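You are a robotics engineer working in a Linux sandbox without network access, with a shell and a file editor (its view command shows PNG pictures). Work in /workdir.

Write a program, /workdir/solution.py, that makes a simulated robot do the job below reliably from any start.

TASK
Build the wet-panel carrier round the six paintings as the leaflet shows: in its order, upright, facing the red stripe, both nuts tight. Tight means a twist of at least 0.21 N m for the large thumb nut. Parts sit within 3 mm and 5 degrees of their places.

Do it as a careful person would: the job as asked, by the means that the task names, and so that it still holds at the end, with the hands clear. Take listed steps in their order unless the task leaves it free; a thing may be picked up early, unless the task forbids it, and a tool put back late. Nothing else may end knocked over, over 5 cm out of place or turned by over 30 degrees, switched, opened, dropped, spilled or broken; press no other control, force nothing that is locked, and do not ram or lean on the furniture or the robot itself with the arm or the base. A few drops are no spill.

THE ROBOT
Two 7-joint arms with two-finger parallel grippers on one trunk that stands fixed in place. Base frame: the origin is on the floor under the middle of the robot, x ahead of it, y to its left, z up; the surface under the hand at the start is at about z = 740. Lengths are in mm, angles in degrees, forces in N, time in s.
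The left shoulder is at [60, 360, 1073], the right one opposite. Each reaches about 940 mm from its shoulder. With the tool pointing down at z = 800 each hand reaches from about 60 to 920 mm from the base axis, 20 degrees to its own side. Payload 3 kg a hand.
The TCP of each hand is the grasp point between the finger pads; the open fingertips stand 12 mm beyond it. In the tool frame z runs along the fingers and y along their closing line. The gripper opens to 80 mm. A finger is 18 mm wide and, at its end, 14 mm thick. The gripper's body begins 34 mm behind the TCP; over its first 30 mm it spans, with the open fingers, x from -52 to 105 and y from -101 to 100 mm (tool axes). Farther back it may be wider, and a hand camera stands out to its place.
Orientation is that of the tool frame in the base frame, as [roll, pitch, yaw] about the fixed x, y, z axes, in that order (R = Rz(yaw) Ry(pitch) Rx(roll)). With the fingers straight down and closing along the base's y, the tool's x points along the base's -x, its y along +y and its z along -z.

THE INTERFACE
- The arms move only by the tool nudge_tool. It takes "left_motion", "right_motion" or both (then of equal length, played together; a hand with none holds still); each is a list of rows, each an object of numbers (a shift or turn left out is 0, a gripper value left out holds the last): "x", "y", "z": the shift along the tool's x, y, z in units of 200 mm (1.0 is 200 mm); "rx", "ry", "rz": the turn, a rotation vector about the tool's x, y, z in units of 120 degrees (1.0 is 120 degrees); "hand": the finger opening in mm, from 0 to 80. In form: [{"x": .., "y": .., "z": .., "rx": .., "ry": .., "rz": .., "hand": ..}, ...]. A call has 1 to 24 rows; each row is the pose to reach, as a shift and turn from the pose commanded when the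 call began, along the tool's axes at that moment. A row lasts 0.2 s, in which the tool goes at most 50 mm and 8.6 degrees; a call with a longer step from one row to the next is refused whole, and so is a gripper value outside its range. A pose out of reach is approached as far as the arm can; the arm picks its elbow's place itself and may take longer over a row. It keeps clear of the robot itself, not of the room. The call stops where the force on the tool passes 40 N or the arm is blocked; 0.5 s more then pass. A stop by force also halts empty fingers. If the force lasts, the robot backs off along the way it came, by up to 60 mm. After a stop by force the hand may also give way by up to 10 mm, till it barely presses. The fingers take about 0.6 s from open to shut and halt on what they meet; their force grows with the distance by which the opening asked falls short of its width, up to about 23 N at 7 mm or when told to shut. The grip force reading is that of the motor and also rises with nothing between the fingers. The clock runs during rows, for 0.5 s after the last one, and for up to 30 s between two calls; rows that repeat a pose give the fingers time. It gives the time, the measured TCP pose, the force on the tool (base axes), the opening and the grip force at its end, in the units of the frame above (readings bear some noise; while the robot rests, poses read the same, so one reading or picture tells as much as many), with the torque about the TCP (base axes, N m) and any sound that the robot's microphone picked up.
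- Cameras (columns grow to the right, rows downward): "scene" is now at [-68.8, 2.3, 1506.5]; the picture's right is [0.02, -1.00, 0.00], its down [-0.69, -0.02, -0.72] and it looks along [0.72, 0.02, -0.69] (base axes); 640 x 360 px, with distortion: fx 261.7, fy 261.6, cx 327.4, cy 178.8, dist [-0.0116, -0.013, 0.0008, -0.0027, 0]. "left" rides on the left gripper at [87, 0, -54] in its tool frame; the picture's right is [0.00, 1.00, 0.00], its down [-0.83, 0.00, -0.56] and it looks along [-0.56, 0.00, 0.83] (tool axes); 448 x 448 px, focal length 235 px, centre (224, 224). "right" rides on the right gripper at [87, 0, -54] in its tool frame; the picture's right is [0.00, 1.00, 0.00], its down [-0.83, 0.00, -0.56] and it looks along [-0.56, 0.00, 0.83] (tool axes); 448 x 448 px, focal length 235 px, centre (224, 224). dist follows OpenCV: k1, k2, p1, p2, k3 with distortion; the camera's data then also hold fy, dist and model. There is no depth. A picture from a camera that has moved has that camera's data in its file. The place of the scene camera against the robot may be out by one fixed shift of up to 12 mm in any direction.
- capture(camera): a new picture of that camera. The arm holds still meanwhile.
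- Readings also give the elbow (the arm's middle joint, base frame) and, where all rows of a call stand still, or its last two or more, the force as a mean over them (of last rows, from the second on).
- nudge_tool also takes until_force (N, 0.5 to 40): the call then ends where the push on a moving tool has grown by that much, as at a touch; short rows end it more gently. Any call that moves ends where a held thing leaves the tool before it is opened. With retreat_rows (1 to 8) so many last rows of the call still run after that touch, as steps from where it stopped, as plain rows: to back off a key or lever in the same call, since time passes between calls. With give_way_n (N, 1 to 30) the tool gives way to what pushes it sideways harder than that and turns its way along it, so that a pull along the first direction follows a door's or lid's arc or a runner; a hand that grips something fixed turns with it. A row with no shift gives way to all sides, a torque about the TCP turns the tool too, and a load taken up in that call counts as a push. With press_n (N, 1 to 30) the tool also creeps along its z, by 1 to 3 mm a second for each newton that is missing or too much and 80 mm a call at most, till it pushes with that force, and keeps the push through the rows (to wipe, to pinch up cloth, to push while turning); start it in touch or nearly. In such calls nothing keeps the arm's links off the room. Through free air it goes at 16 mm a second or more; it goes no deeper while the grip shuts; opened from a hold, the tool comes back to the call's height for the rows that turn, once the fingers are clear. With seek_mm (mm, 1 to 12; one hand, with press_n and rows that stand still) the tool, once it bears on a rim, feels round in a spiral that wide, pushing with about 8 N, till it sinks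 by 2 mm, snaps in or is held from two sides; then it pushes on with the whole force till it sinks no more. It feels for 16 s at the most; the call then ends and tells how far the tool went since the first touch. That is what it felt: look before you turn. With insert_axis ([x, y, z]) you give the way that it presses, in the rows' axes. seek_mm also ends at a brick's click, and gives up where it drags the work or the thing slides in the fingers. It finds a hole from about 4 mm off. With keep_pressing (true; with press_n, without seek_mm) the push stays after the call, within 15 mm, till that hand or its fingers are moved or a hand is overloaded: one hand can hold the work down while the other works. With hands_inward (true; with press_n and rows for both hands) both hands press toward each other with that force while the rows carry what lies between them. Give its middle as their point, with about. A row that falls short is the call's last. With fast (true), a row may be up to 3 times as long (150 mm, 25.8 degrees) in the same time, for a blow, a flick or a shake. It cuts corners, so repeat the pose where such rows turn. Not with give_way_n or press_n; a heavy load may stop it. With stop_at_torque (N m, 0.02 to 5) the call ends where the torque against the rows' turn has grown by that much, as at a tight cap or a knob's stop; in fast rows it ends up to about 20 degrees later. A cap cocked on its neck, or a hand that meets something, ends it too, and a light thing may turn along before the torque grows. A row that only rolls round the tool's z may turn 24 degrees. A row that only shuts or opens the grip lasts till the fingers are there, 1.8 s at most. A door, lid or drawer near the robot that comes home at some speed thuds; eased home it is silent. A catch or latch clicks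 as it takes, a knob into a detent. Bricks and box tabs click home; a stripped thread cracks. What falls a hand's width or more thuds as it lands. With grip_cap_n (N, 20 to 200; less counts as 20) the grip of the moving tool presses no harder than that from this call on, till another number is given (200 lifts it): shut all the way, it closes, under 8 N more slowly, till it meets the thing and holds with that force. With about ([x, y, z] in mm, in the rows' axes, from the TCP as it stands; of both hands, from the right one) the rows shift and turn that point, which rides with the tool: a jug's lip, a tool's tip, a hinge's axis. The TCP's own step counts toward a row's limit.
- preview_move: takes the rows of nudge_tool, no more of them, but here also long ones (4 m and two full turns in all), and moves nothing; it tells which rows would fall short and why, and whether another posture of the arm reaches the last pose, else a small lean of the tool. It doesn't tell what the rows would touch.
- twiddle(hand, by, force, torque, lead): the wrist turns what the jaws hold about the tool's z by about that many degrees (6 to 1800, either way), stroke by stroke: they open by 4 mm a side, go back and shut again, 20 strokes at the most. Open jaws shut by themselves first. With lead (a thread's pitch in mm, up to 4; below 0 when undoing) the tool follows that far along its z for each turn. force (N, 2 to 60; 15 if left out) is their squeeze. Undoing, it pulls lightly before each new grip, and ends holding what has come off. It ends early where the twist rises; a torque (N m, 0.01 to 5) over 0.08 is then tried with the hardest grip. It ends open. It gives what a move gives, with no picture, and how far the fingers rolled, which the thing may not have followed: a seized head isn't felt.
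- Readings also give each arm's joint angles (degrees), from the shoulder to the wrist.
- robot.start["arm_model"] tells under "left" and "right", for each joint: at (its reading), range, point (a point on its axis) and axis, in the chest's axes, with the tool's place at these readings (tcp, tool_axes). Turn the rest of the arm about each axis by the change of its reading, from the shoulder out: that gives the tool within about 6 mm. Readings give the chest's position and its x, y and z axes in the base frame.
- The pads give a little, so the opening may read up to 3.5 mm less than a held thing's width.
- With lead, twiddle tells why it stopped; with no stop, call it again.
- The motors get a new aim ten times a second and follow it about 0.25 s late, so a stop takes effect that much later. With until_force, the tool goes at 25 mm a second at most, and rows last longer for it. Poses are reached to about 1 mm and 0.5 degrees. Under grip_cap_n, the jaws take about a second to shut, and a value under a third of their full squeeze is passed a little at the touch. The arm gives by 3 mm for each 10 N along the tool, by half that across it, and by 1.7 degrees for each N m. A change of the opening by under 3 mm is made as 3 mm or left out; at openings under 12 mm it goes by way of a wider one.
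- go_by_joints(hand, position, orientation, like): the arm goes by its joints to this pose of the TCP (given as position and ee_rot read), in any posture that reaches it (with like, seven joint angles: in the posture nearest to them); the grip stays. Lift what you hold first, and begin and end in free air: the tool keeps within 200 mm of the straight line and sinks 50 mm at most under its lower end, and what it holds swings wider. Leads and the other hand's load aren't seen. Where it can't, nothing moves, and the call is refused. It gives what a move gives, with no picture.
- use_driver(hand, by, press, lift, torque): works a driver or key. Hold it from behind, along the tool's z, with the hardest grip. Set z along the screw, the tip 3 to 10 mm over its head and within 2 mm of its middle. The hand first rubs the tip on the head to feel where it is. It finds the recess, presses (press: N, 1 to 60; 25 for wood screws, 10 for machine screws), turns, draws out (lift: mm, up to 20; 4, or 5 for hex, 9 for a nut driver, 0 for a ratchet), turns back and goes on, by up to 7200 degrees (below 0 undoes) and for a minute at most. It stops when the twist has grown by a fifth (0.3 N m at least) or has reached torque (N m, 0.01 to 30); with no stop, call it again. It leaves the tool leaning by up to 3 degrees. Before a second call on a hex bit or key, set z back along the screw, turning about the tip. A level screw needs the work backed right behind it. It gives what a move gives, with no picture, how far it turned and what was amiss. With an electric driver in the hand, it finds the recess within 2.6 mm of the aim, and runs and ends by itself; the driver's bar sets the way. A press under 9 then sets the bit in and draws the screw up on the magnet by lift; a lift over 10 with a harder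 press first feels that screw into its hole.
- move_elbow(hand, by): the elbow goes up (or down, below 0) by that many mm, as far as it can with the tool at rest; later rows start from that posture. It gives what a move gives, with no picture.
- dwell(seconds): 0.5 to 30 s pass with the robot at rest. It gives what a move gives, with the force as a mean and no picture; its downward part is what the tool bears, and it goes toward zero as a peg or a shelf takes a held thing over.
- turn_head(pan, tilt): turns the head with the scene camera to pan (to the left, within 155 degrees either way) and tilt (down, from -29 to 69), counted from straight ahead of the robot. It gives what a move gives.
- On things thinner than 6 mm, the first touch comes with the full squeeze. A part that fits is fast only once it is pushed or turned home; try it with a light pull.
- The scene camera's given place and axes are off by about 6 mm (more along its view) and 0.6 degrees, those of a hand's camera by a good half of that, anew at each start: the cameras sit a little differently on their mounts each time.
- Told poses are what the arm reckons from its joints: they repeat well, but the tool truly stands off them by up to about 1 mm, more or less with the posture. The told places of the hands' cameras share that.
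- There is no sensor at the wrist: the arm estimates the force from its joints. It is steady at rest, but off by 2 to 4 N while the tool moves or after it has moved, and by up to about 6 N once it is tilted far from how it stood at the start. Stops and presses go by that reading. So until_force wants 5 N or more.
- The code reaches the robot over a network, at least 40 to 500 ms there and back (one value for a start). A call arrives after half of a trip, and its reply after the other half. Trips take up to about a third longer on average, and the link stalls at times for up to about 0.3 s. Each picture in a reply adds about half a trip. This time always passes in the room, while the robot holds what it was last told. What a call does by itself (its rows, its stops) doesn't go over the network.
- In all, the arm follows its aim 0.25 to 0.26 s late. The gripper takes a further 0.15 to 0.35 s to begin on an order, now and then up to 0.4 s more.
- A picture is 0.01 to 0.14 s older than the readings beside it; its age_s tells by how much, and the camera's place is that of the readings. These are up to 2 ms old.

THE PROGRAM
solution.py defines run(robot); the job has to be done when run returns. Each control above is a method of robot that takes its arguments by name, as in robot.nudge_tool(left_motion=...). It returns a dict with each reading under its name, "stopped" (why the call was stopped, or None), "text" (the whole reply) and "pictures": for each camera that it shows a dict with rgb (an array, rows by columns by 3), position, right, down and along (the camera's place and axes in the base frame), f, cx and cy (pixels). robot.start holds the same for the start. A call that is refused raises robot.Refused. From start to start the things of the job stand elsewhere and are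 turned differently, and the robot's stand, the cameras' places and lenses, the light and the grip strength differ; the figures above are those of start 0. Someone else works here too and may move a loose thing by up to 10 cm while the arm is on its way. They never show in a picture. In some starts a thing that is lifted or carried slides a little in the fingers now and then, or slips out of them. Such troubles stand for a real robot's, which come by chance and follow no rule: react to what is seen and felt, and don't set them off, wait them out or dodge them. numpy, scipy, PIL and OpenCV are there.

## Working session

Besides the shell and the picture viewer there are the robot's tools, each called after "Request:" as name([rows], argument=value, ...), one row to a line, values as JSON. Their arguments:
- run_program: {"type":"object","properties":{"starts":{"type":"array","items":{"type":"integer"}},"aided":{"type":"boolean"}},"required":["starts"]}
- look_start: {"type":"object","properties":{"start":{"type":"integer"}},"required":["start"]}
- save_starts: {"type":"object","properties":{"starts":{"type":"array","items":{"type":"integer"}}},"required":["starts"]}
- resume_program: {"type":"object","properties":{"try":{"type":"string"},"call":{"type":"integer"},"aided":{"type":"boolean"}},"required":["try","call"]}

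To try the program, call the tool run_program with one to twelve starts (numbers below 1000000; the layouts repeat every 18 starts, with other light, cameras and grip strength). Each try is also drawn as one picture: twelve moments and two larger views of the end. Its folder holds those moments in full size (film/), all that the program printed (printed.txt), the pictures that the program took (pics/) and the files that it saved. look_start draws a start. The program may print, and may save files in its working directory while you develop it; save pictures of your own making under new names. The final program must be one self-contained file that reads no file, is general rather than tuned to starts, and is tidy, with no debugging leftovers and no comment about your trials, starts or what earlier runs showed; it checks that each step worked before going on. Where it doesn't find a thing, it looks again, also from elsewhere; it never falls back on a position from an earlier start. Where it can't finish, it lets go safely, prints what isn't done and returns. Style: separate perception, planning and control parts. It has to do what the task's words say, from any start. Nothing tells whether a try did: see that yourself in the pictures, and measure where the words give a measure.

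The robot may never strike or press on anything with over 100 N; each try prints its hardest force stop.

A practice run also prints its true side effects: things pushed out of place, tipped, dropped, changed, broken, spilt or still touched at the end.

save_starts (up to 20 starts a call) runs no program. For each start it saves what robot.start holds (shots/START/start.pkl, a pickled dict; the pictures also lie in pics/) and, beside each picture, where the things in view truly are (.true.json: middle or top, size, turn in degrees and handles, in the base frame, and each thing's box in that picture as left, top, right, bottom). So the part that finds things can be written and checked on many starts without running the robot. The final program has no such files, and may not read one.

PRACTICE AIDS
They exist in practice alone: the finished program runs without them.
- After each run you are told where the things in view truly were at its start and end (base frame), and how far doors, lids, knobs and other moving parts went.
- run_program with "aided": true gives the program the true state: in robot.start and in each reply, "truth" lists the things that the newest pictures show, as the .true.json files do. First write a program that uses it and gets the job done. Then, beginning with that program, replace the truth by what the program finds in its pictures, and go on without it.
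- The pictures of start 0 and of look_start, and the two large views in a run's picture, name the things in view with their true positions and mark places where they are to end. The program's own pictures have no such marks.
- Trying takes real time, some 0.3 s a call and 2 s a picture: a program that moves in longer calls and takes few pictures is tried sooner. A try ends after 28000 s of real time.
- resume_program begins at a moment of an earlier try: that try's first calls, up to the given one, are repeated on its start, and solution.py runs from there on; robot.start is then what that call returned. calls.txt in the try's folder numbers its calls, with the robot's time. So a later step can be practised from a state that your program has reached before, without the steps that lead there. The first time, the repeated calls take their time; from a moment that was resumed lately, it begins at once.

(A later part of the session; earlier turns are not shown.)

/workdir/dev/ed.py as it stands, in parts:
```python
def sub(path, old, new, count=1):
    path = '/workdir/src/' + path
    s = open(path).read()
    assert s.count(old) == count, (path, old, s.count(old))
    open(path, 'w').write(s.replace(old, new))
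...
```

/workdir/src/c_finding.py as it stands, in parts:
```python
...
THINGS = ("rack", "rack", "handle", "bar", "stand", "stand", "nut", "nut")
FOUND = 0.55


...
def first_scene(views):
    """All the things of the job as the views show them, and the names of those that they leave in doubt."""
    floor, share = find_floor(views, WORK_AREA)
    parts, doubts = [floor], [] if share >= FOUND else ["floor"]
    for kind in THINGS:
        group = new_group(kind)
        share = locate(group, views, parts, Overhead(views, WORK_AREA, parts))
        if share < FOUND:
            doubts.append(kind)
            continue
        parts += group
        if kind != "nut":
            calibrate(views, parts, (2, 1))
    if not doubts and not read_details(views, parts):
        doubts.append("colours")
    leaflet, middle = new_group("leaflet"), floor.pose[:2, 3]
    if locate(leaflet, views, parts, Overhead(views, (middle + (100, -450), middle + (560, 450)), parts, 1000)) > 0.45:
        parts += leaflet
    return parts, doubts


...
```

```bash
cd /workdir; cat src/h_job.py
```

```text
# =====================================================================================
# The job
# =====================================================================================

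class Job:
    """Works through the leaflet. After trouble it puts back what it holds and tries again, if need be after a new look round."""

    ATTEMPTS, TRIES_OF_A_STEP = 25, 6

    def __init__(self, robot):
        self.arms = Arms(robot)
        self.bench = Bench(self.arms)
        self.homes, self.tight, self.prepared, self.failed_pinches = {}, set(), False, []
        self.origin = self.gripped = None

    @property
    def parts(self):
        return self.bench.parts

    def run(self):
        for hand in HANDS:
            self.arms.move(hand, raised(self.arms.tools[hand], max(1080 - self.arms.tools[hand][2, 3], 0)), PARK[hand])
        failures, failed_looks, unsure = Counter(), 0, True
        for _ in range(self.ATTEMPTS):
            try:
                if unsure:
                    failed_looks += 1
                    self.bench.survey()
                    failed_looks = 0
                self.recover()
                self.prepare()
                self.assemble()
                self.fasten()
                break
            except (Trouble, self.arms.robot.Refused) as trouble:
                print("Trouble:", trouble)
                note("trouble", trouble)  #dbg
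                self.withdraw()
                step = sum(part.base.kind == "floor" for part in self.parts)
                failures[step] += 1
                unsure = isinstance(trouble, Missing) or self.bench.lost or failed_looks > 0 or failures[step] % 2 == 0
                if failed_looks > 1 or failures[step] == self.TRIES_OF_A_STEP:
                    break
        for hand in HANDS:
            self.bench.park(hand)

    def undone(self):
        if not self.parts:
            return ["all steps"]
        return [left[0].name for left, _ in open_steps(self.parts)] + ["tightening the nuts"] * (len(self.tight) < 2)

    # ---- taking and letting go

    def reach(self, hand, pose, gap=None):
        self.bench.park(other(hand))
        self.arms.travel(self.bench.room(hand), pose, gap)

    def close_on(self, hand, part, grip, kind):
        """Comes over a part, looks, and shuts the fingers on it. grip is the tool's pose in the part's frame."""
        arms, handling = self.arms, HANDLING[kind]
        if tilt_of(part.world()) > ASKEW:
            raise Missing(f"the {part.name} lies askew")
        self.reach(hand, backed(part.world() @ grip), handling.opening)
        self.bench.check_loose(self.bench.sight(hand, part))
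        goal = upright(part.world()) @ grip
        if self.bench.room(hand, part).spare(goal, handling.opening) < 0:
            raise Trouble(f"there is no room to take the {part.name}")
        for pose, force in ((goal @ frame(z=-25), 14.0), (goal, 9.0)):
            if arms.feel(hand, pose, force) and np.linalg.norm(arms.tools[hand][:3, 3] - pose[:3, 3]) > 2:
                raise Missing(f"the fingers met something at the {part.name}")
        arms.grip(hand, 0)
        if not self.holds(hand, handling.width):
            raise Missing(f"the fingers missed the {part.name}")
        if kind in LONG:
            self.bench.check_along(hand, part)
        part.pose = upright(part.pose)

    def holds(self, hand, width):
        return max(width - 4, 1.2) < self.arms.gaps[hand] < width + 3

    def check_hold(self, hand, part):
        if not self.holds(hand, HANDLING[part.kind].width):
            raise Trouble(f"the {part.name} has slipped out")

    def take(self, choice):
        hand, part, arms = choice.hand, choice.part, self.arms
        self.close_on(hand, part, choice.grip.pose, part.kind)
        self.origin = (part.parent, part.pose)
        self.hold(hand, part, choice.grip.pose)
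        stuck = arms.feel(hand, raised(arms.aims[hand], HANDLING[part.kind].lift), 14.0)
        self.refit(hand, part)
        if stuck:
            raise Trouble(f"the {part.name} doesn't come free")
        slide = to_twist(part.pose @ choice.grip.pose)
        if part.kind in SMALL and (slide[2] > 4 or abs(slide[4]) > 7):
            raise Trouble(f"the {part.name} has slid toward the fingertips")

    def hold(self, hand, part, grip):
        part.parent, part.pose = hand, inverse(grip)
        self.gripped = part.pose

    def refit(self, hand, part, base=None, slides=None):
        """Looks at the held part and, if given, at what lies under it. Returns the views."""
        self.check_hold(hand, part)
        views = self.bench.fit_held(hand, part, self.gripped, slides)
        self.gripped = part.pose
        if base is self.bench.floor:
            self.bench.check_floor(views)
        if base is not None:
            self.bench.fit_over(views, part, base)
        return views

    def let_go(self, hand, part, parent, pose):
        """Opens the fingers on a part that now belongs at a pose on its parent, and draws the hand out."""
        arms = self.arms
        arms.grip(hand, HANDLING[part.kind].release)
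        part.parent, part.pose = parent, pose
        if parent is self.bench.floor:
            arms.move(hand, raised(arms.aims[hand], max(TABLE + 175 - arms.aims[hand][2, 3], 40)), step=15.0)
        else:
            self.back_off(hand)

    def back_off(self, hand):
        start = self.arms.aims[hand]
        self.arms.move(hand, start @ frame(z=-25), backed(start), step=15.0)

    def over(self, part, base, pose, height, aside=(0, 0)):
        """The tool's pose that holds a part at a height over a pose on a base, or on the table if the base is None."""
        return (base.world() if base else np.eye(4)) @ frame(*aside, height) @ pose @ inverse(part.pose)

    def height_over(self, part, base, pose):
        return (self.arms.tools[part.parent] - self.over(part, base, pose, 0))[2, 3]

    def lower_onto(self, hand, part, base, pose, height, tolerance):
        """Lowers a part from a height to a pose on a base, feeling round if need be. Each try has a fresh look and its own turn."""
        arms, foot = self.arms, (0, 0, part.shape.bounds[0][2])
        for turn in (0, 0, 0.8, -0.8, 0, 1.5, -1.5):
            arms.move(hand, self.over(part, base, pose, height + 3), step=10.0)
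            self.refit(hand, part, base)
            if base is self.bench.floor and self.bench.room(hand, part).spare(self.over(part, base, pose, 0)) < 0:
                raise Trouble(f"the {part.name} has turned too far in the fingers")
            arms.settle(hand, self.over(part, base, pose @ frame(yaw=turn), height), apply(part.pose, foot), tolerance, 5)
            arms.press_down(hand, self.height_over(part, base, pose) + 0.5, 7.0 if base else 10.0, 2.0)
            caught = base is not None and self.height_over(part, base, pose) > 2.5
            note("caught", part, self.height_over(part, base, pose))  #dbg
            if caught:
                arms.seek(hand)
            self.refit(hand, part, base)
            *aside, left = (part.world(arms.tools) - (base.world() @ pose if base else pose))[:3, 3]
            note("lowered", part, left, tilt_of(part.world(arms.tools)), np.array(aside))  #dbg
            if left < 2.5 and tilt_of(part.world(arms.tools)) < 2.5:
                if caught:
                    base.pose = frame(*aside) @ base.pose
                return
            arms.move(hand, raised(arms.aims[hand], height + 6 - left), step=5.0)
        raise Trouble(f"the {part.name} doesn't go in")

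    def set_down(self, hand, part, base, pose):
        """Puts the held part on the table, or back in its holder."""
        height = HANDLING[part.kind].lift - 3
        self.reach(hand, self.over(part, base, pose, height + 15))
        self.refit(hand, part, base)
        self.lower_onto(hand, part, base, pose, height, 0.4 if base else 2.0)
        self.let_go(hand, part, base, pose)

    def withdraw(self):
        """After trouble: frees the hands, puts back what they hold and lifts them clear."""
        arms = self.arms
        for hand in HANDS:
            for part in [part for part in self.parts if part.parent == hand]:
                if self.holds(hand, HANDLING[part.kind].width) and tilt_of(self.origin[1]) < 3:
                    try:
                        self.lift_clear(hand)
                        self.set_down(hand, part, *self.origin)
                    except (Trouble, arms.robot.Refused) as trouble:
                        print("Trouble:", trouble)
                if part.held:
                    if arms.gaps[hand] > 1.2:
                        arms.feel(hand, raised(arms.aims[hand], TABLE - arms.aims[hand][2, 3]), 8.0)
                    self.bench.lost[part] = part.world(arms.tools)
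                    part.parent, part.pose = self.origin
            arms.grip(hand, min(arms.gaps[hand] + 10, 80))
            if tilt_of(arms.aims[hand] @ DOWN) > 25:
                arms.feel(hand, arms.aims[hand] @ frame(z=-45), 20.0, 8.0)
            self.lift_clear(hand, 1000 * bool(self.bench.lost))

    def lift_clear(self, hand, least=0):
        """Raises a hand straight up till it and its load are clear of everything, and to a least height."""
        room, start = self.bench.room(hand), self.arms.aims[hand]
        height = next((height for height in range(0, 200, 10) if room.spare(raised(start, height)) > 15), 200)
        if height or start[2, 3] < least:
            self.arms.feel(hand, raised(start, max(height, least - start[2, 3])), 20.0, 8.0)

    # ---- setting up what has fallen

    def recover(self):
        bench = self.bench
        for part in [part for part in self.parts if astray(self.parts, part) or part in bench.unchecked and not part.parent]:
            rescue = SlabRescue if part.kind in SLABS else Rescue
            for _ in range(14):
                bench.inspect(part)
                if not astray(self.parts, part):
                    break
                plan = rescue(self.parts, part, bench.area, bench.front, self.arms.linkages, self.failed_pinches).plan()
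                note("rescue", part, plan, self)  #dbg
                if isinstance(plan, Carry):
                    self.carry(part, plan)
                elif isinstance(plan, Push):
                    self.slide(part, plan)
                elif isinstance(plan, Chore):
                    self.put_aside(*plan)
                else:
                    raise Trouble(f"the {part.name} lies where it can't be had")
            else:
                raise Trouble(f"the {part.name} can't be set upright")

    def slide(self, part, push):
        """Slides a lying slab along with the fingertips on its face."""
        arms, hand, start = self.arms, push.hand, push.poses[0]
        top = apply(part.pose, box_corners(np.array(part.shape.bounds)))[:, 2].max()
        self.reach(hand, raised(start, top + 32 - start[2, 3]), push.gap)
        arms.feel(hand, raised(start, -3), 6.0, 2.0)
        for before, pose in zip([start] + push.poses, push.poses):
            if not arms.follow(hand, [raised(pose, arms.aims[hand][2, 3] - pose[2, 3])], step=5.0, turn=3.0, press_n=9.0):
                break
            part.pose = pose @ inverse(before) @ part.pose
        arms.follow(hand, [raised(arms.aims[hand], 50)], step=15.0)

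    def carry(self, part, plan):
        """Takes a part that lies about and sets it down on the table."""
        arms, hand, tool = self.arms, plan.hand, part.pose @ plan.grip
        self.failed_pinches.append(tool)
        self.reach(hand, tool @ frame(z=-50), plan.width + PINCH_PLAY)
        if arms.feel(hand, tool, 9.0, 3.0) and np.linalg.norm(arms.tools[hand][:3, 3] - tool[:3, 3]) > 3:
            raise Missing(f"the fingers met something at the {part.name}")
        arms.grip(hand, 0)
        if not self.holds(hand, plan.width):
            raise Missing(f"the fingers missed the {part.name}")
        self.failed_pinches.pop()
        self.origin = None, plan.spot
        self.hold(hand, part, plan.grip)
        self.lift_clear(hand)
        self.reach(hand, raised(plan.spot, 70) @ plan.grip)
        if not self.holds(hand, plan.width):
            raise Trouble(f"the {part.name} has slipped out")
        arms.press_down(hand, 73, 6.0, 3.0)
        arms.grip(hand, plan.width + PINCH_PLAY)
        part.parent, part.pose = self.origin
        arms.move(hand, arms.aims[hand] @ frame(z=-50), step=10.0)

    # ---- bringing things within reach

    def prepare(self):
        for rack in of_kind(self.parts, "rack"):
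            self.homes.setdefault(rack, rack.pose)
        for _ in range(4):
            if self.prepared and feasible(self.parts) or next(open_steps(self.parts), None) is None:
                return
            chores = preparation(self.parts, self.bench.area)
            note("plan", chores)  #dbg
            if chores is None:
                raise Trouble("no way is found to bring all parts within reach")
            for part, goal in chores:
                {"floor": self.drag_floor, "rack": self.drag_rack}.get(part.kind, self.put_aside)(part, goal)
            self.prepared = True

    def put_aside(self, part, spot):
        choice = choose(self.parts, part, [spot, spot @ frame(yaw=180)])
        if choice.hand is None:
            raise Trouble(f"the {part.name} can't be put aside")
        self.take(choice)
        self.set_down(choice.hand, part, None, choice.seat)
        self.bench.sight(choice.hand, part)

    def drag_floor(self, floor, site):
        """Draws the floor to its site by its rods, stroke by stroke."""
        arms = self.arms
        for _ in range(12):
            stroke = next_stroke(self.parts, floor.pose, site)
            if stroke is None or site_miss(floor.pose, site).max() < 7:
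                return
            hand = stroke.hand
            self.close_on(hand, floor, stroke.grip, "floor")
            start = arms.aims[hand]
            arms.follow(hand, [raised(start, 1.5), frame(*stroke.shift) @ raised(start, 1.5)], step=5.0, until_force=20.0)
            moved = (arms.tools[hand][:3, 3] - start[:3, 3]) * [1, 1, 0]
            floor.pose = drawn(floor.pose, stroke.side, moved)[-1]
            arms.move(hand, frame(*moved) @ start)
            arms.grip(hand, HANDLING["floor"].release)
            self.back_off(hand)
            self.bench.sight(hand, floor, 10.0, 5.0)

    def drag_rack(self, rack, goal):
        """Draws a rack along its length by one of its paintings."""
        arms = self.arms
        shift = rack.pose[:3, 1] * ((goal[:3, 3] - rack.pose[:3, 3]) @ rack.pose[:3, 1])
        choice = min((choose(self.parts, part, [frame(*shift) @ part.world()], moved=rack)
                      for part in of_kind(self.parts, "painting") if part.parent is rack), key=lambda choice: choice.cost)
        if choice.hand is None:
            raise Trouble("a rack can't be drawn nearer")
        hand = choice.hand
        self.close_on(hand, choice.part, choice.grip.pose, "painting")
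        start = arms.aims[hand]
        arms.follow(hand, [frame(*shift) @ start], step=4.0, until_force=20.0)
        rack.pose = frame(*(arms.tools[hand][:3, 3] - start[:3, 3]) * [1, 1, 0]) @ rack.pose
        arms.grip(hand, HANDLING["painting"].opening)
        self.back_off(hand)
        self.bench.sight(hand, choice.part, 9.0, 5.0)

    def return_rack(self, rack):
        """Pushes a rack back to where it stood, by its last painting."""
        home, left = self.homes[rack], [part for part in self.parts if part.parent is rack]
        if len(left) == 1 and abs((home[:3, 3] - rack.pose[:3, 3]) @ rack.pose[:3, 1]) > 15:
            way_back = Solids(footprints(self.parts, rack, [home]))
            if way_back.gap_to(Solids.of_parts([part for part in self.parts if not part.rides_on(rack)])) > 5:
                self.drag_rack(rack, home)

    # ---- the leaflet's steps

    def assemble(self):
        seating = {"wall": self.seat_wall, "guard": self.seat_panel, "painting": self.seat_panel,
                   "bar": self.seat_on_rods, "handle": self.seat_on_rods, "nut": self.start_nut}
        while True:
            left, places = next(open_steps(self.parts), ([], []))
            if not left:
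                return
            if left[0].kind == "painting" and left[0].parent in self.homes:
                self.return_rack(left[0].parent)
            choice = next_choice(self.parts, left, places)
            note("choice", choice, self)  #dbg
            if choice.hand is None:
                raise Trouble(f"the {choice.part.name} is out of reach")
            (self.take_guard if choice.part.kind == "guard" else self.take)(choice)
            seating[choice.part.kind](choice.hand, choice.part, choice.seat)

    def confirm(self, hand, part, seat):
        """Checks that a part that was let go sits on its seat. If that doesn't show, it is pressed home and felt."""
        arms, floor = self.arms, self.bench.floor
        miss = self.bench.seat_miss(hand, part, seat)
        note("confirm", part, miss, self)  #dbg
        if miss < 2.2:
            return
        top = HANDLE_HEIGHT - 2 if part.kind == "handle" else part.shape.bounds[1][2]
        aside = 30 * np.sign(apply(inverse(floor.pose @ seat), arms.tools[hand][:3, 3])[1]) * (part.kind == "wall")
        goal = frame(*apply(floor.pose @ seat, (0, aside, top)) - arms.aims[hand][:3, 3]) @ arms.aims[hand]
        goal = raised(goal, goal[2, 3] - Solids([(goal, finger_boxes(0))]).lowest())
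        above = raised(goal, max(arms.aims[hand][2, 3] - goal[2, 3], 45))
        arms.move(hand, above, gap=0)
        arms.press_down(hand, above[2, 3] - goal[2, 3] + 6, 9.0, 3.0)
        proud = arms.tools[hand][2, 3] - goal[2, 3]
        note("pressed", part, proud)  #dbg
        arms.move(hand, above, step=15.0)
        if not -4 < proud < 2.5:
            self.bench.lost[part] = part.world()
            raise Trouble(f"the {part.name} isn't down on its seat")

    def seat_wall(self, hand, wall, seat):
        floor = self.bench.floor
        self.reach(hand, self.over(wall, floor, seat, 40))
        self.refit(hand, wall, floor)
        self.lower_onto(hand, wall, floor, seat, TENON + 2, 0.5)
        self.let_go(hand, wall, floor, seat)
        self.confirm(hand, wall, seat)

    def take_guard(self, choice):
        """In its rack a guard can be had only by a corner. It is stood on the table and taken again by its middle."""
        arms, hand, guard, middle = self.arms, choice.hand, choice.part, middle_grip(choice.grip)
        if choice.grip is middle:
            return self.take(choice)
        spot = perch(self.parts, self.bench.area, choice)
        note("perch", spot[:2, 3], yaw_of(spot))  #dbg
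        if spot is None:
            raise Trouble("there is no room to stand the guard")
        self.take(choice)
        self.reach(hand, raised(spot, 25) @ choice.grip.pose)
        self.bench.check_loose(self.refit(hand, guard))
        arms.press_down(hand, 26, 6.0, 2.0)
        self.check_hold(hand, guard)
        arms.grip(hand, 13)
        guard.parent, guard.pose = self.origin = None, spot
        arms.move(hand, spot @ middle.pose, step=12.0, turn=4.0)
        arms.grip(hand, 0)
        self.hold(hand, guard, middle.pose)
        arms.move(hand, raised(arms.aims[hand], 15), step=10.0)
        self.refit(hand, guard, slides=REGRIPPED)

    def seat_panel(self, hand, panel, seat):
        floor = self.bench.floor
        self.reach(hand, self.over(panel, floor, seat, WALL_HEIGHT + 35, (0, -9 * np.sign(seat[1, 3]))))
        for attempt in range(5):
            self.refit(hand, panel, floor, SLIDES[panel.kind] + [SHIFTED] * (attempt % 2))
            self.level(hand, panel, seat)
            if self.dip(hand, panel, seat):
                self.slide_down(hand, panel, seat)
                self.let_go(hand, panel, floor, seat)
                return self.confirm(hand, panel, seat)
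            self.arms.move(hand, raised(self.arms.aims[hand], 45), step=6.0)
        raise Trouble(f"the {panel.name} doesn't enter its grooves")

    def level(self, hand, panel, seat):
        """Rests a panel on the walls' tops beside its grooves. That sets it level and tells how low it hangs in the fingers."""
        arms = self.arms
        rest = self.bench.mouth(seat) @ frame(y=-9 * np.sign(seat[1, 3] * seat[0, 0]))
        arms.move(hand, raised(rest, 30) @ inverse(panel.pose), step=10.0)
        arms.press_down(hand, 42, 6.0, 2.0)
        pose = panel.world(arms.tools)
        note("level", panel, pose[2, 3] - rest[2, 3], self)  #dbg
        if panel.kind == "guard" and pose[2, 3] < rest[2, 3] - 5:
            raise Trouble("the guard has missed the top of a wall")
        self.gripped = panel.pose = inverse(arms.tools[hand]) @ raised(pose, rest[2, 3] - pose[2, 3])
        arms.move(hand, raised(arms.aims[hand], 7), step=7.0)

    def dip(self, hand, panel, seat):
        """Dips a panel into its grooves, the corner under the camera first. True if it went in."""
        arms, bench = self.arms, self.bench
        near = np.sign(apply(inverse(panel.pose), CAMERA_MOUNT[:3, 3])[0])

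        def goal(height, shift=0.0, tilt=0.0):
            corner = frame(near * (75 + shift), 0, height, pitch=near * tilt)
            return bench.mouth(seat) @ corner @ frame(-near * 75) @ inverse(panel.pose)

        arms.move(hand, goal(6, -2.3, 3.5), step=12.0)
        self.refit(hand, panel, bench.floor, [STILL])
        corner = apply(panel.pose, (near * 75, 0, 0))
        arms.settle(hand, goal(2.5, -2.3, 3.5), corner, 0.35, 5)
        depth = 20 if panel.kind == "guard" else 9
        free = not arms.feel(hand, raised(arms.aims[hand], -8), 7.0, 1.5)
        free = free and arms.follow(hand, [goal(-5.5, 1.2, 3.5), goal(-5.5, 1.2), goal(-depth)], step=1.5, turn=0.7, until_force=7.0)
        self.refit(hand, panel, bench.floor)
        pushed = apply(panel.pose, (near * 75, 0, 0)) - corner
        note("dipped", panel, free, pushed)  #dbg
        return free and abs(pushed[0]) < 1.4 and abs(pushed[2]) < 3.5

    def slide_down(self, hand, panel, seat):
        """Lowers a panel in its grooves as far as the fingers fit."""
        arms, room = self.arms, self.bench.room(hand, panel)
        top = self.bench.mouth(seat) @ inverse(panel.pose)
        depth = next((depth for depth in range(int(WALL_HEIGHT), 50, -1)
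                      if room.spare(raised(top, -depth), HANDLING[panel.kind].release) > 2.5), 50)
        for _ in range(3):
            if not arms.feel(hand, raised(top, -depth), 8.0):
                break
        note("slid", panel, depth, self.height_over(panel, self.bench.floor, seat))  #dbg
        if arms.tools[hand][2, 3] > top[2, 3] - depth + 5:
            raise Trouble(f"the {panel.name} sticks in its grooves")

    def seat_on_rods(self, hand, part, seat):
        floor, above = self.bench.floor, ROD_TOP - seat[2, 3]
        beside = [self.over(part, floor, seat, above + 20, (0, aside)) for aside in (45, -45)]
        self.reach(hand, max(beside, key=lambda pose: reach_left(hand, pose)))
        self.refit(hand, part, floor)
        self.lower_onto(hand, part, floor, seat, above + (2.5 if part.kind == "handle" else 1.0), 0.4)
        self.let_go(hand, part, floor, seat)
        self.confirm(hand, part, seat)

    def start_nut(self, hand, nut, seat):
        """Sets a nut on its rod, down to where the thread takes it."""
        arms, floor = self.arms, self.bench.floor
        start = raised(seat, THREAD_START - NUT_SEAT)
        above = ROD_TOP - THREAD_START
        self.reach(hand, self.over(nut, floor, start, above + 25))
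        for attempt in range(4):
            arms.move(hand, self.over(nut, floor, start, above + 14), step=10.0)
            self.refit(hand, nut, floor)
            arms.settle(hand, self.over(nut, floor, start, above + 2.5), apply(nut.pose, (0, 0, 0)), 0.35, 5)
            arms.press_down(hand, self.height_over(nut, floor, start) + 0.5, 6.0, 1.5)
            left = self.height_over(nut, floor, start)
            drop = left - above + 0.5
            if attempt % 2 == 0 and 1.2 < abs(drop) < 5:
                self.bench.fit_touch(hand, nut, drop)
                self.gripped = nut.pose
            elif left > 3:
                arms.seek(hand)
            note("nut", attempt, left, self.height_over(nut, floor, start))  #dbg
            if self.height_over(nut, floor, start) < 3:
                self.refit(hand, nut, floor)
                miss = inverse(floor.pose @ start) @ nut.world(arms.tools)
                note("nutmiss", miss[:3, 3], tilt_of(miss))  #dbg
                if np.linalg.norm(miss[:2, 3]) > 3.5 or tilt_of(miss) > 7:
                    raise Trouble("a nut has gone down beside its rod")
                return self.let_go(hand, nut, floor, start)
            arms.move(hand, raised(arms.aims[hand], 8), step=5.0)
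        raise Trouble("a nut doesn't go on its rod")

    def fasten(self):
        """Runs both nuts down before either is tightened, so that the bar comes down level."""
        nuts = of_kind(self.parts, "nut")
        for nut in nuts + nuts[:1]:
            self.run_down(nut, NUT_SEAT + (2.2 if nut is nuts[0] and nut.pose[2, 3] > NUT_SEAT + 4 else 1.2))
        for nut in nuts + nuts[:1]:
            self.tighten(nut)

    def come_to(self, nut, height):
        """Brings the open hand round a nut, with its TCP at a height over the nut's foot.

        Returns the hand, and its pose as a function of a turn about the rod.
        """
        arms, bench = self.arms, self.bench
        side = np.sign(nut.pose[0, 3])
        _, hand, yaw = turning_choice(self.parts, side)
        if np.linalg.norm((arms.tools[hand] - nut.world())[:2, 3]) > 10:
            self.reach(hand, bench.floor.pose @ tool_pose(side * ROD_X, 0, NUT_SEAT + 60, yaw), 40)
        arms.move(hand, bench.floor.pose @ tool_pose(side * ROD_X, 0, NUT_SEAT + 45, yaw), step=15.0, gap=40)
        bench.fit_nut(hand, nut)

        def pose(turn):
            return bench.floor.pose @ tool_pose(side * ROD_X, 0, nut.pose[2, 3] + height, yaw + turn)

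        arms.move(hand, pose(0), step=10.0)
        return hand, pose

    def shut_on(self, hand, nut):
        """Shuts the fingers where a nut should stand on its rod. If they don't meet it, it counts as lost."""
        self.arms.grip(hand, 0)
        if not self.holds(hand, HANDLING["nut"].width):
            self.bench.lost[nut] = nut.world()
            raise Missing("a nut isn't on its rod")

    def run_down(self, nut, height):
        for _ in range(6):
            before = nut.pose[2, 3]
            if before < height + 0.3:
                return
            hand, _ = self.come_to(nut, 20)
            self.shut_on(hand, nut)
            self.arms.grip(hand, 40)
            stopped = self.arms.twiddle(hand, float(np.clip((nut.pose[2, 3] - height) * 360, 90, 900)))
            self.arms.move(hand, raised(self.arms.aims[hand], 22), step=15.0)
            self.bench.fit_nut(hand, nut)
            if nut.pose[2, 3] < NUT_SEAT + 2.5 and (stopped or before - nut.pose[2, 3] < 0.3):
                return
        raise Trouble("a nut doesn't run down")

    def tighten(self, nut):
        """Turns a nut with the hardest grip till it stands and the pads ride over its knurls, which makes the opening waver."""
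        arms, slips = self.arms, 0
        hand, pose = self.come_to(nut, 15)
        for stroke in range(16):
            if stroke % 4 == 3:
                hand, pose = self.come_to(nut, 15)
            arms.move(hand, pose(SWING), turn=8.0)
            self.shut_on(hand, nut)
            gaps = [arms.gaps[hand]]
            for turn in (24, 15, 4, -5, -17, -25, -36, -SWING):
                arms.follow(hand, [pose(turn)], turn=4.0)
                gaps.append(arms.gaps[hand])
            note("stroke", gaps, arms.reply[hand + "_moment"], nut, self)  #dbg
            arms.grip(hand, 38)
            changes = np.diff(gaps)
            slips += min(changes[changes > 0].sum(), -changes[changes < 0].sum()) > 0.35
            if slips >= (2 if nut in self.tight else 3):
                arms.move(hand, pose(0), raised(pose(0), 45), turn=8.0)
                self.tight.add(nut)
                return
        raise Trouble("a nut doesn't get tight")


def run(robot):
    job = Job(robot)
    try:
        job.run()
    except (Trouble, robot.Refused) as trouble:
        print("Trouble:", trouble)
    undone = job.undone()
    print("Not done: " + ", ".join(undone) if undone else "The carrier is built and both nuts are tight.")
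```

```bash
cd /workdir; cat src/g_bench.py; cat dev/final.py
```

```text
# =====================================================================================
# Perception: keeping track while the hands work
# =====================================================================================

# A way in which a held part may have slid: how far down, how far round that to search, and how much better it has to
# fit to be believed. A panel is seen edge-on, so that its slides are easily mistaken, and a wall's grooves repeat.
Slide = namedtuple("Slide", "sunk spans doubt", defaults=(0, (0,) * 6, 0.0))
STILL, SHIFTED, TURNING = Slide(), Slide(0, (12, 0, 0, 0, 0, 0), 0.03), (9, 0, 9, 0, 12, 0)
SINKING = [STILL, *(Slide(sunk, doubt=0.04) for sunk in range(3, 22, 3))]
SLIDES = {"nut": SINKING + [Slide(sunk, TURNING, 0.12) for sunk in (0, 10)],
          "wall": SINKING + [Slide(sunk, (4, *TURNING[1:]), 0.12) for sunk in (0, 10)],
          "guard": [STILL, Slide(0, TURNING, 0.35)],
          "painting": [STILL, *(Slide(sunk, doubt=0.15) for sunk in range(4, 29, 3)), *(Slide(sunk, TURNING, 0.25) for sunk in (0, 12))]}
SLIDES["bar"] = SLIDES["nut"] + [SHIFTED]
SLIDES["handle"] = SLIDES["bar"] + [Slide(0, (2, 0, 0, 20, 0, 0), 0.08)]
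REGRIPPED = [STILL, Slide(0, (2, 0, 0, 0, 0, 0), 0.03), SHIFTED._replace(doubt=0.25)]


class Bench:
    """What is known of the things on the table, and the looks that keep it true."""

    # Poses of the left hand to look over the table from: x, y, z, yaw and lean. The right hand's mirror them.
    TOURS = (((470, 480, 1080, 0, -15), (700, 540, 1080, -60, -15), (720, 270, 1080, -80, -15),
              (470, 140, 1080, -20, -15), (640, 140, 1080, 70, -15), (600, 230, 1110, -15, 15)),
             ((560, 600, 1060, -45, -10), (760, 420, 1060, -130, -15), (560, 300, 1060, 0, -25),
              (660, 150, 1060, -40, -12), (480, 200, 1060, -75, -15), (620, 330, 1060, 90, -15)))
    TILES = list(itertools.product((500, 820), range(-560, 561, 280)))
    # How far the six values of a pose may be off: for a part in its holder, in the fingers, and on the floor.
    PLAY = {"wall": (0.3, 0.5, 0, 0, 0, 0.3), "guard": (3, 0.4, 0, 1.5, 0, 0.4), "painting": (3, 0.4, 0, 1.5, 0, 0.4)}
    HELD = {"wall": (2, 0.4, 2, 0.7, 2, 0.6), "guard": (0.15, 0.3, 0.2, 0.5, 0.2, 0.5), "painting": (1.2, 0.2, 1, 0.5, 0.8, 0.5),
            "bar": (1, 0.3, 1, 0.5, 1, 0.3), "handle": (1, 0.3, 1, 0.5, 1, 0.3), "nut": (0.6, 0.2, 0.35, 0.1, 0.7, 0)}
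    SEATED = {"wall": (0.4, 0.3, 0.1, 0.1, 0.3, 0.1), "bar": (0.7, 0.7, 0.1, 0, 0, 0.4), "handle": (0.7, 0.7, 0.1, 0, 0, 0.4)}
    # The share of a held part's edges that has to show. Behind the long parts lie many edges that run as theirs do.
    SHOWN = {"bar": 0.45, "handle": 0.62}

    def __init__(self, arms):
        self.arms, self.parts, self.area, self.front = arms, [], None, None
        self.doubted, self.lost, self.unchecked, self.alarms = set(), {}, set(), []

    @property
    def floor(self):
        return floor_of(self.parts)

    def room(self, hand, *without):
        return Room(hand, [part for part in self.parts if part not in without], self.arms.tools, self.arms.gaps, self.front)

    def park(self, hand):
        if np.abs(self.arms.tools[hand] - PARK[hand]).max() > 3:
            self.arms.travel(self.room(hand), PARK[hand])

    def tour(self, poses):
        views = []
        for hand in HANDS:
            self.park(other(hand))
            for x, y, z, yaw, lean in poses:
                self.arms.travel(self.room(hand), tool_pose(x, y * SIDE[hand], z, yaw * SIDE[hand], lean), 80)
                views.append(self.arms.picture(hand))
        return views

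    def survey(self):
        """Looks over the whole table, and once more from elsewhere if something isn't found."""
        views = []
        for poses in self.TOURS:
            views += self.tour(poses)
            if self.parts:
                missing = [part.name for part in self.catch_up(views)]
            else:
                parts, missing = first_scene(views)
                if not missing:
                    self.parts, (self.area, self.front) = parts, table_area(views, parts)
            note("survey", missing, self)  #dbg
            if not missing:
                return
        raise Missing("can't make out the " + ", ".join(missing))

    def catch_up(self, views):
        """Fits the known things anew, and looks for those that have gone or fallen. Returns the ones not found."""
        self.unchecked.update(of_kind(self.lost, *SMALL))
        strays = [part for part in self.parts
                  if (part in self.lost if part.parent else part.kind in SLABS or tilt_of(part.pose) > ASKEW)]
        gone = follow_up(views, [part for part in self.parts if part not in strays])
        strays += [wall for wall in of_kind(self.parts, "wall") if wall.parent is self.floor and self.floor not in gone
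                   and wall not in strays and support(views, self.parts, wall)[0] < 0.45]
        for part in strays + of_kind(gone, *SMALL):
            last = self.lost.get(part, part.world())
            spots = [last[:2, 3]] + sorted(map(np.array, self.TILES), key=lambda tile: np.linalg.norm(tile - last[:2, 3]))
            found = find_fallen(views, self.parts, part, last, spots, 230)
            note("fallen", part, found, views, self)  #dbg
            gone = [thing for thing in gone if thing is not part] + [part] * (not found)
        self.lost = {part: pose for part, pose in self.lost.items() if part in gone}
        return gone

    def inspect(self, part):
        """Looks closely, and from several sides, at a part that has fallen and at the things round it."""
        self.unchecked.discard(part)
        target, views = middle_of(part), []
        hand = min(HANDS, key=lambda hand: np.linalg.norm(target - shoulder(hand)))
        self.park(other(hand))
        for heading in np.multiply((-90, 0, 90, 180), -SIDE[hand]):
            for pose in itertools.islice(viewpoints(self.room(hand), target, heading), 1):
                self.arms.travel(self.room(hand), pose, 80)
                views.append(self.arms.picture(hand))
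        for base in bases_of(self.parts):
            if base is not part and np.linalg.norm(middle_of(base) - target) < 230:
                refind(views, self.parts, base)
        found = len(views) > 1 and find_fallen(views, self.parts, part, part.pose, [target[:2]], 140)
        note("fallen", part, found, views, self)  #dbg
        if not found:
            raise Missing(f"the {part.name} isn't where it was")

    def sight(self, hand, part, shift=6.0, turn=3.0):
        """Fits a part from just above it. Trouble if it isn't where it was; less will do once a survey has borne it out."""
        views, base = [self.arms.picture(hand)], part.base
        before = base.pose, part.pose
        if part.kind in LONG:
            search_along(views, self.parts, part)
        else:
            search(views, self.parts, base, sliding(base, shift, turn), (1, 1, 1, 1, 1, 0.6))
        freedoms = {base: sliding(base)}
        if part is not base:
            search(views, self.parts, part, np.multiply(self.PLAY[part.kind], (2, 0, 0, 2.7, 0, 0)), (0.7, 1, 1, 0.4, 1, 1))
            freedoms[part] = self.PLAY[part.kind]
        refine(views, self.parts, freedoms)
        note("sight", part, before, views, self)  #dbg
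        if support(views, self.parts, part)[0] < (0.35 if part in self.doubted else 0.53 if part is base else 0.6):
            base.pose, part.pose = before
            self.doubted.add(part)
            self.lost[part] = part.world()
            raise Missing(f"the {part.name} isn't where it was")
        self.doubted.discard(part)
        return views

    def check_along(self, hand, part):
        """Trouble if a long part between the fingers has been moved along its length, which they can't feel."""
        pose, views = part.pose, [self.arms.picture(hand)]
        search_along(views, self.parts, part)
        shift, part.pose = np.linalg.norm((part.pose - pose)[:2, 3]), pose
        note("along", part, shift)  #dbg
        if shift > 7 and self.alarm(views[0], part) <= 2:
            raise Trouble(f"the {part.name} has been moved")

    def check_loose(self, views):
        """Trouble if a small part that the views should show well has gone."""
        for part in loose(self.parts):
            pose = part.pose
            if support(views, self.parts, part)[1] > 10:
                search(views, self.parts, part, sliding(part, 5, 2), (1, 1, 1, 1, 1, 1))
                share, part.pose = support(views, self.parts, part)[0], pose
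                note("loose", part, share)  #dbg
                if share < 0.2 and self.alarm(views[0], part) == 1:
                    raise Missing(f"the {part.name} has been moved")

    def alarm(self, view, part):
        """Counts how often a part has seemed gone from this place, seen from here. Each time it was found there after all."""
        self.alarms.append(np.r_[part.pose[:3, 3], view.eye[:3, 3]])
        return np.sum(np.linalg.norm(self.alarms - self.alarms[-1], axis=1) < 10)

    def fit_held(self, hand, part, gripped, slides=None):
        """Fits a part in the fingers, where it was gripped or has slid to since. Returns the views."""
        views, answers = [self.arms.picture(hand)], []
        down, usual = -self.arms.tools[hand][2, :3], support(views, self.parts, part)[1]
        for sunk, spans, doubt in slides or SLIDES[part.kind]:
            part.pose = frame(*sunk * down) @ gripped
            for _ in range(2 * any(spans)):
                search(views, self.parts, part, spans, (1.5 if spans[2] else 0.4, 1, 1.5, 1, 0.8, 1))
            start = part.pose
            refine(views, self.parts, {part: self.HELD[part.kind]}, tolerances=(2.5, 1.5, 1.0))
            share, amount = support(views, self.parts, part)
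            answers.append((share * amount / max(amount, 0.8 * usual, 1) - doubt, start, part.pose))
        share, part.pose, _ = max(answers, key=lambda answer: answer[0])
        note("held", part, gripped, answers, self)  #dbg
        if share < self.SHOWN.get(part.kind, 0.2):
            raise Trouble(f"it doesn't show how the {part.name} hangs in the fingers")
        return views

    def fit_over(self, views, part, base):
        """Fits a held part together with the thing that it is to go on, so that the camera's errors cancel."""
        freedoms = {part: self.HELD[part.kind], base: sliding(base, 1.5, 0.7), views[0]: VIEW_SLACK}
        freedoms.update({thing: self.SEATED[thing.kind] for thing in of_kind(self.parts, *self.SEATED)
                         if thing.parent is base and thing.kind != part.kind})
        before = part.pose, base.pose  #dbg
        refine(views, self.parts, freedoms, tolerances=(2.5, 1.5, 1.0, 0.7))
        note("over", part, base, before, views, self)  #dbg

    def fit_touch(self, hand, part, drop):
        """Takes in that a held part hangs lower than it seemed. A picture's error lies mostly along its line of sight."""
        sight = part.pose[:3, 3] - CAMERA_MOUNT[:3, 3]
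        part.pose = frame(*sight * drop / -(self.arms.tools[hand][2, :3] @ sight)) @ part.pose

    def check_floor(self, views, shift=5.0, turn=2.0):
        """Finds the floor in a hand's views, which tell its turn less well than its place. Trouble if it isn't near where it was."""
        floor, pose, answers = self.floor, self.floor.pose, []
        for span, slack, doubt in ((0, 0.2, 0), (turn, 1, 0.05)):
            floor.pose = pose
            search(views, self.parts, floor, sliding(floor, shift, span), (0.8, 0.8, 1, 1, 1, 0.4))
            refine(views, self.parts, {floor: sliding(floor, 2, slack)})
            answers.append((support(views, self.parts, *moving_parts(self.parts, [floor]))[0] - doubt, floor.pose))
        share, floor.pose = max(answers, key=lambda answer: answer[0])
        note("floor", floor, pose, share)  #dbg
        if share < 0.35:
            floor.pose = pose
            raise Missing("the floor isn't where it was")

    def seat_miss(self, hand, part, seat):
        """How far above its seat a part stands that has been let go, in mm at its higher end; infinite if not there."""
        views = [self.arms.picture(hand)]
        self.check_floor(views, 2.5, 1.0)
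        answers = []
        for height in (0, 10, 30):
            part.pose = raised(seat, height)
            if height:
                search(views, self.parts, part, (1.2, 0, 10, 0, 4, 0), (0.6, 1, 1, 1, 1, 1))
            refine(views, self.parts, {part: (0.5, 0.4, 1.5, 0.3, 0.8, 0.3 * (part.kind != "nut"))}, tolerances=(1.5, 1.0))
            answers.append((support(views, self.parts, part)[0] - 0.1 * (height > 0), part.pose))
        share, pose = max(answers, key=lambda answer: answer[0])
        note("seat", part, seat, answers)  #dbg
        part.pose = seat
        ends = apply(pose, box_corners(np.array(part.shape.bounds) * [1, 1, 0]))
        return ends[:, 2].max() - seat[2, 3] if share > 0.5 else np.inf

    def fit_nut(self, hand, nut):
        """Finds the floor again, which turning drags a little, and how high a nut stands on its rod."""
        views = [self.arms.picture(hand)]
        self.check_floor(views)
        search(views, self.parts, nut, (0, 0, 4, 0, 0, 0), (1, 1, 0.4, 1, 1, 1))
        refine(views, self.parts, {nut: (0, 0, 2, 0, 0, 0), self.floor: sliding(self.floor, 1, 0.5)})
        note("nutfit", nut, views, self)  #dbg

    def mouth(self, seat):
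        """A panel's pose with its lower edge in the mouths of its grooves, as the two walls really stand."""
        walls = [wall for wall in of_kind(self.parts, "wall") if wall.parent is self.floor]
        ends = [apply(wall.pose, (8 - GROOVE_DEPTH, seat[1, 3] * np.sign(wall.pose[0, 0]), WALL_HEIGHT)) for wall in walls]
        line = (ends[1] - ends[0]) * np.sign((ends[1] - ends[0])[0] * seat[0, 0])
        return self.floor.pose @ frame(*np.mean(ends, 0), np.degrees(np.arctan2(line[1], line[0])))
"""builds the clean solution.py from src"""
import glob, re, ast, collections, py_compile
text = ''.join(open(f).read() for f in sorted(glob.glob('/workdir/src/[a-z]_*.py')))
text = '\n'.join(l for l in text.split('\n') if not l.rstrip().endswith('#dbg'))
text = re.sub(r'\n{4,}', '\n\n\n', text).rstrip() + '\n'
assert 'note(' not in text and 'DEBUG' not in text
open('/workdir/solution.py', 'w').write(text); py_compile.compile('/workdir/solution.py', doraise=True)
tree = ast.parse(text); used = collections.Counter(); defined = []
for n in ast.walk(tree):
    if isinstance(n, ast.Name) and isinstance(n.ctx, ast.Load): used[n.id] += 1
    if isinstance(n, ast.Attribute) and isinstance(n.ctx, ast.Load): used[n.attr] += 1
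    if isinstance(n, (ast.FunctionDef, ast.ClassDef)): defined.append(n.name)
    if isinstance(n, ast.alias): defined.append((n.asname or n.name))
    if isinstance(n, ast.Name) and isinstance(n.ctx, ast.Store): defined.append(n.id)
    if isinstance(n, ast.Attribute) and isinstance(n.ctx, ast.Store): defined.append(n.attr)
    if isinstance(n, ast.arg): defined.append(n.arg)
print('unused:', sorted({d for d in defined if not used[d] and not d.startswith('_')}))
import builtins
print('undefined:', sorted({n.id for n in ast.walk(tree) if isinstance(n, ast.Name) and n.id not in defined and not hasattr(builtins, n.id)}))
print(text.count('\n'), 'lines; longest', max(map(len, text.split('\n'))))
```

```bash
cd /workdir/dev; python - <<'EOF'
from ed import *
sub('c_finding.py','''FOUND = 0.55
''','''# The support from which a thing counts as found. Less will do for a rack, since its colours have to bear it out as well.
FOUND, RACK_FOUND = 0.55, 0.48
''')
sub('c_finding.py','''        if share < FOUND:
            doubts.append(kind)''','''        if share < (RACK_FOUND if kind == "rack" else FOUND):
            doubts.append(kind)''')
EOF
python final.py; cd ..; diff tmp/solution_082.py solution.py; cp -r src tmp/src_089; cp solution.py tmp/solution_089.py
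```

```text
unused: []
undefined: ['trouble']
2995 lines; longest 140
482c482
<         self.local, self.owner = table[:, 9:12], table[:, 12].astype(int)
---
>         self.local, self.owner, self.shaded = table[:, 9:12], table[:, 12].astype(int), table[:, 6:9].any(1)
511a512,517
>     def bleached(self):
>         """Pieces of pale wood that lie in plain white glare, where no edge can show."""
>         across = self.pixel[:, None] + np.linspace(-1.5, 1.5, 4)[:, None] * self.normal[:, None]
>         pale = np.array([part.kind in ("bar", "floor") for part in self.parts])[self.owner]
>         return pale & ~self.shaded & (self.view.sample(across).min((1, 2)) > 240)
> 
616,617c622,624
<             agreed += (edges.weight * np.minimum(1.4 * sure, 1) * np.exp(-0.5 * (found / 0.8) ** 2)).sum()
<             expected += edges.weight.sum()
---
>             weight = edges.weight * np.where(edges.bleached(), 0.25, 1.0)
>             agreed += (weight * np.minimum(1.4 * sure, 1) * np.exp(-0.5 * (found / 0.8) ** 2)).sum()
>             expected += weight.sum()
765a773,781
> def hole_share(views, scene, bar):
>     """How plainly the bar's holes show as dark spots. That tells it from the other straight things in the room."""
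>     ring = [(0, 0)] + [(9 * np.cos(angle), 9 * np.sin(angle)) for angle in np.radians(range(0, 360, 60))]
>     points = [(side * ROD_X + x, y, BAR_HEIGHT) for side in (-1, 1) for x, y in ring]
>     light = colours_at(views, scene, bar, points).sum(2).reshape(-1, len(ring)) + 30
>     plainness = np.clip(3 * (1 - light[:, 0] / light[:, 1:].min(1)), 0, 1)
>     return np.nansum(plainness) / (np.isfinite(plainness).sum() + 0.5)
> 
> 
767,768c783,784
<     """How well the views bear out a group of parts; its weakest member counts half."""
<     shares = []
---
>     """How well the views bear out a group of parts; its weakest feature counts half."""
>     shares = [hole_share(views, scene, part) for part in group if part.kind == "bar"]
817c833
<     for pose in overhead.likely_poses(group, 60, TURNS.get(base.kind, range(0, 180, 4))):
---
>     for pose in overhead.likely_poses(group, 120, TURNS.get(base.kind, range(0, 180, 4))):
912c928,929
< FOUND = 0.55
---
> # The support from which a thing counts as found. Less will do for a rack, since its colours have to bear it out as well.
> FOUND, RACK_FOUND = 0.55, 0.48
943c960
<         if share < FOUND:
---
>         if share < (RACK_FOUND if kind == "rack" else FOUND):
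```

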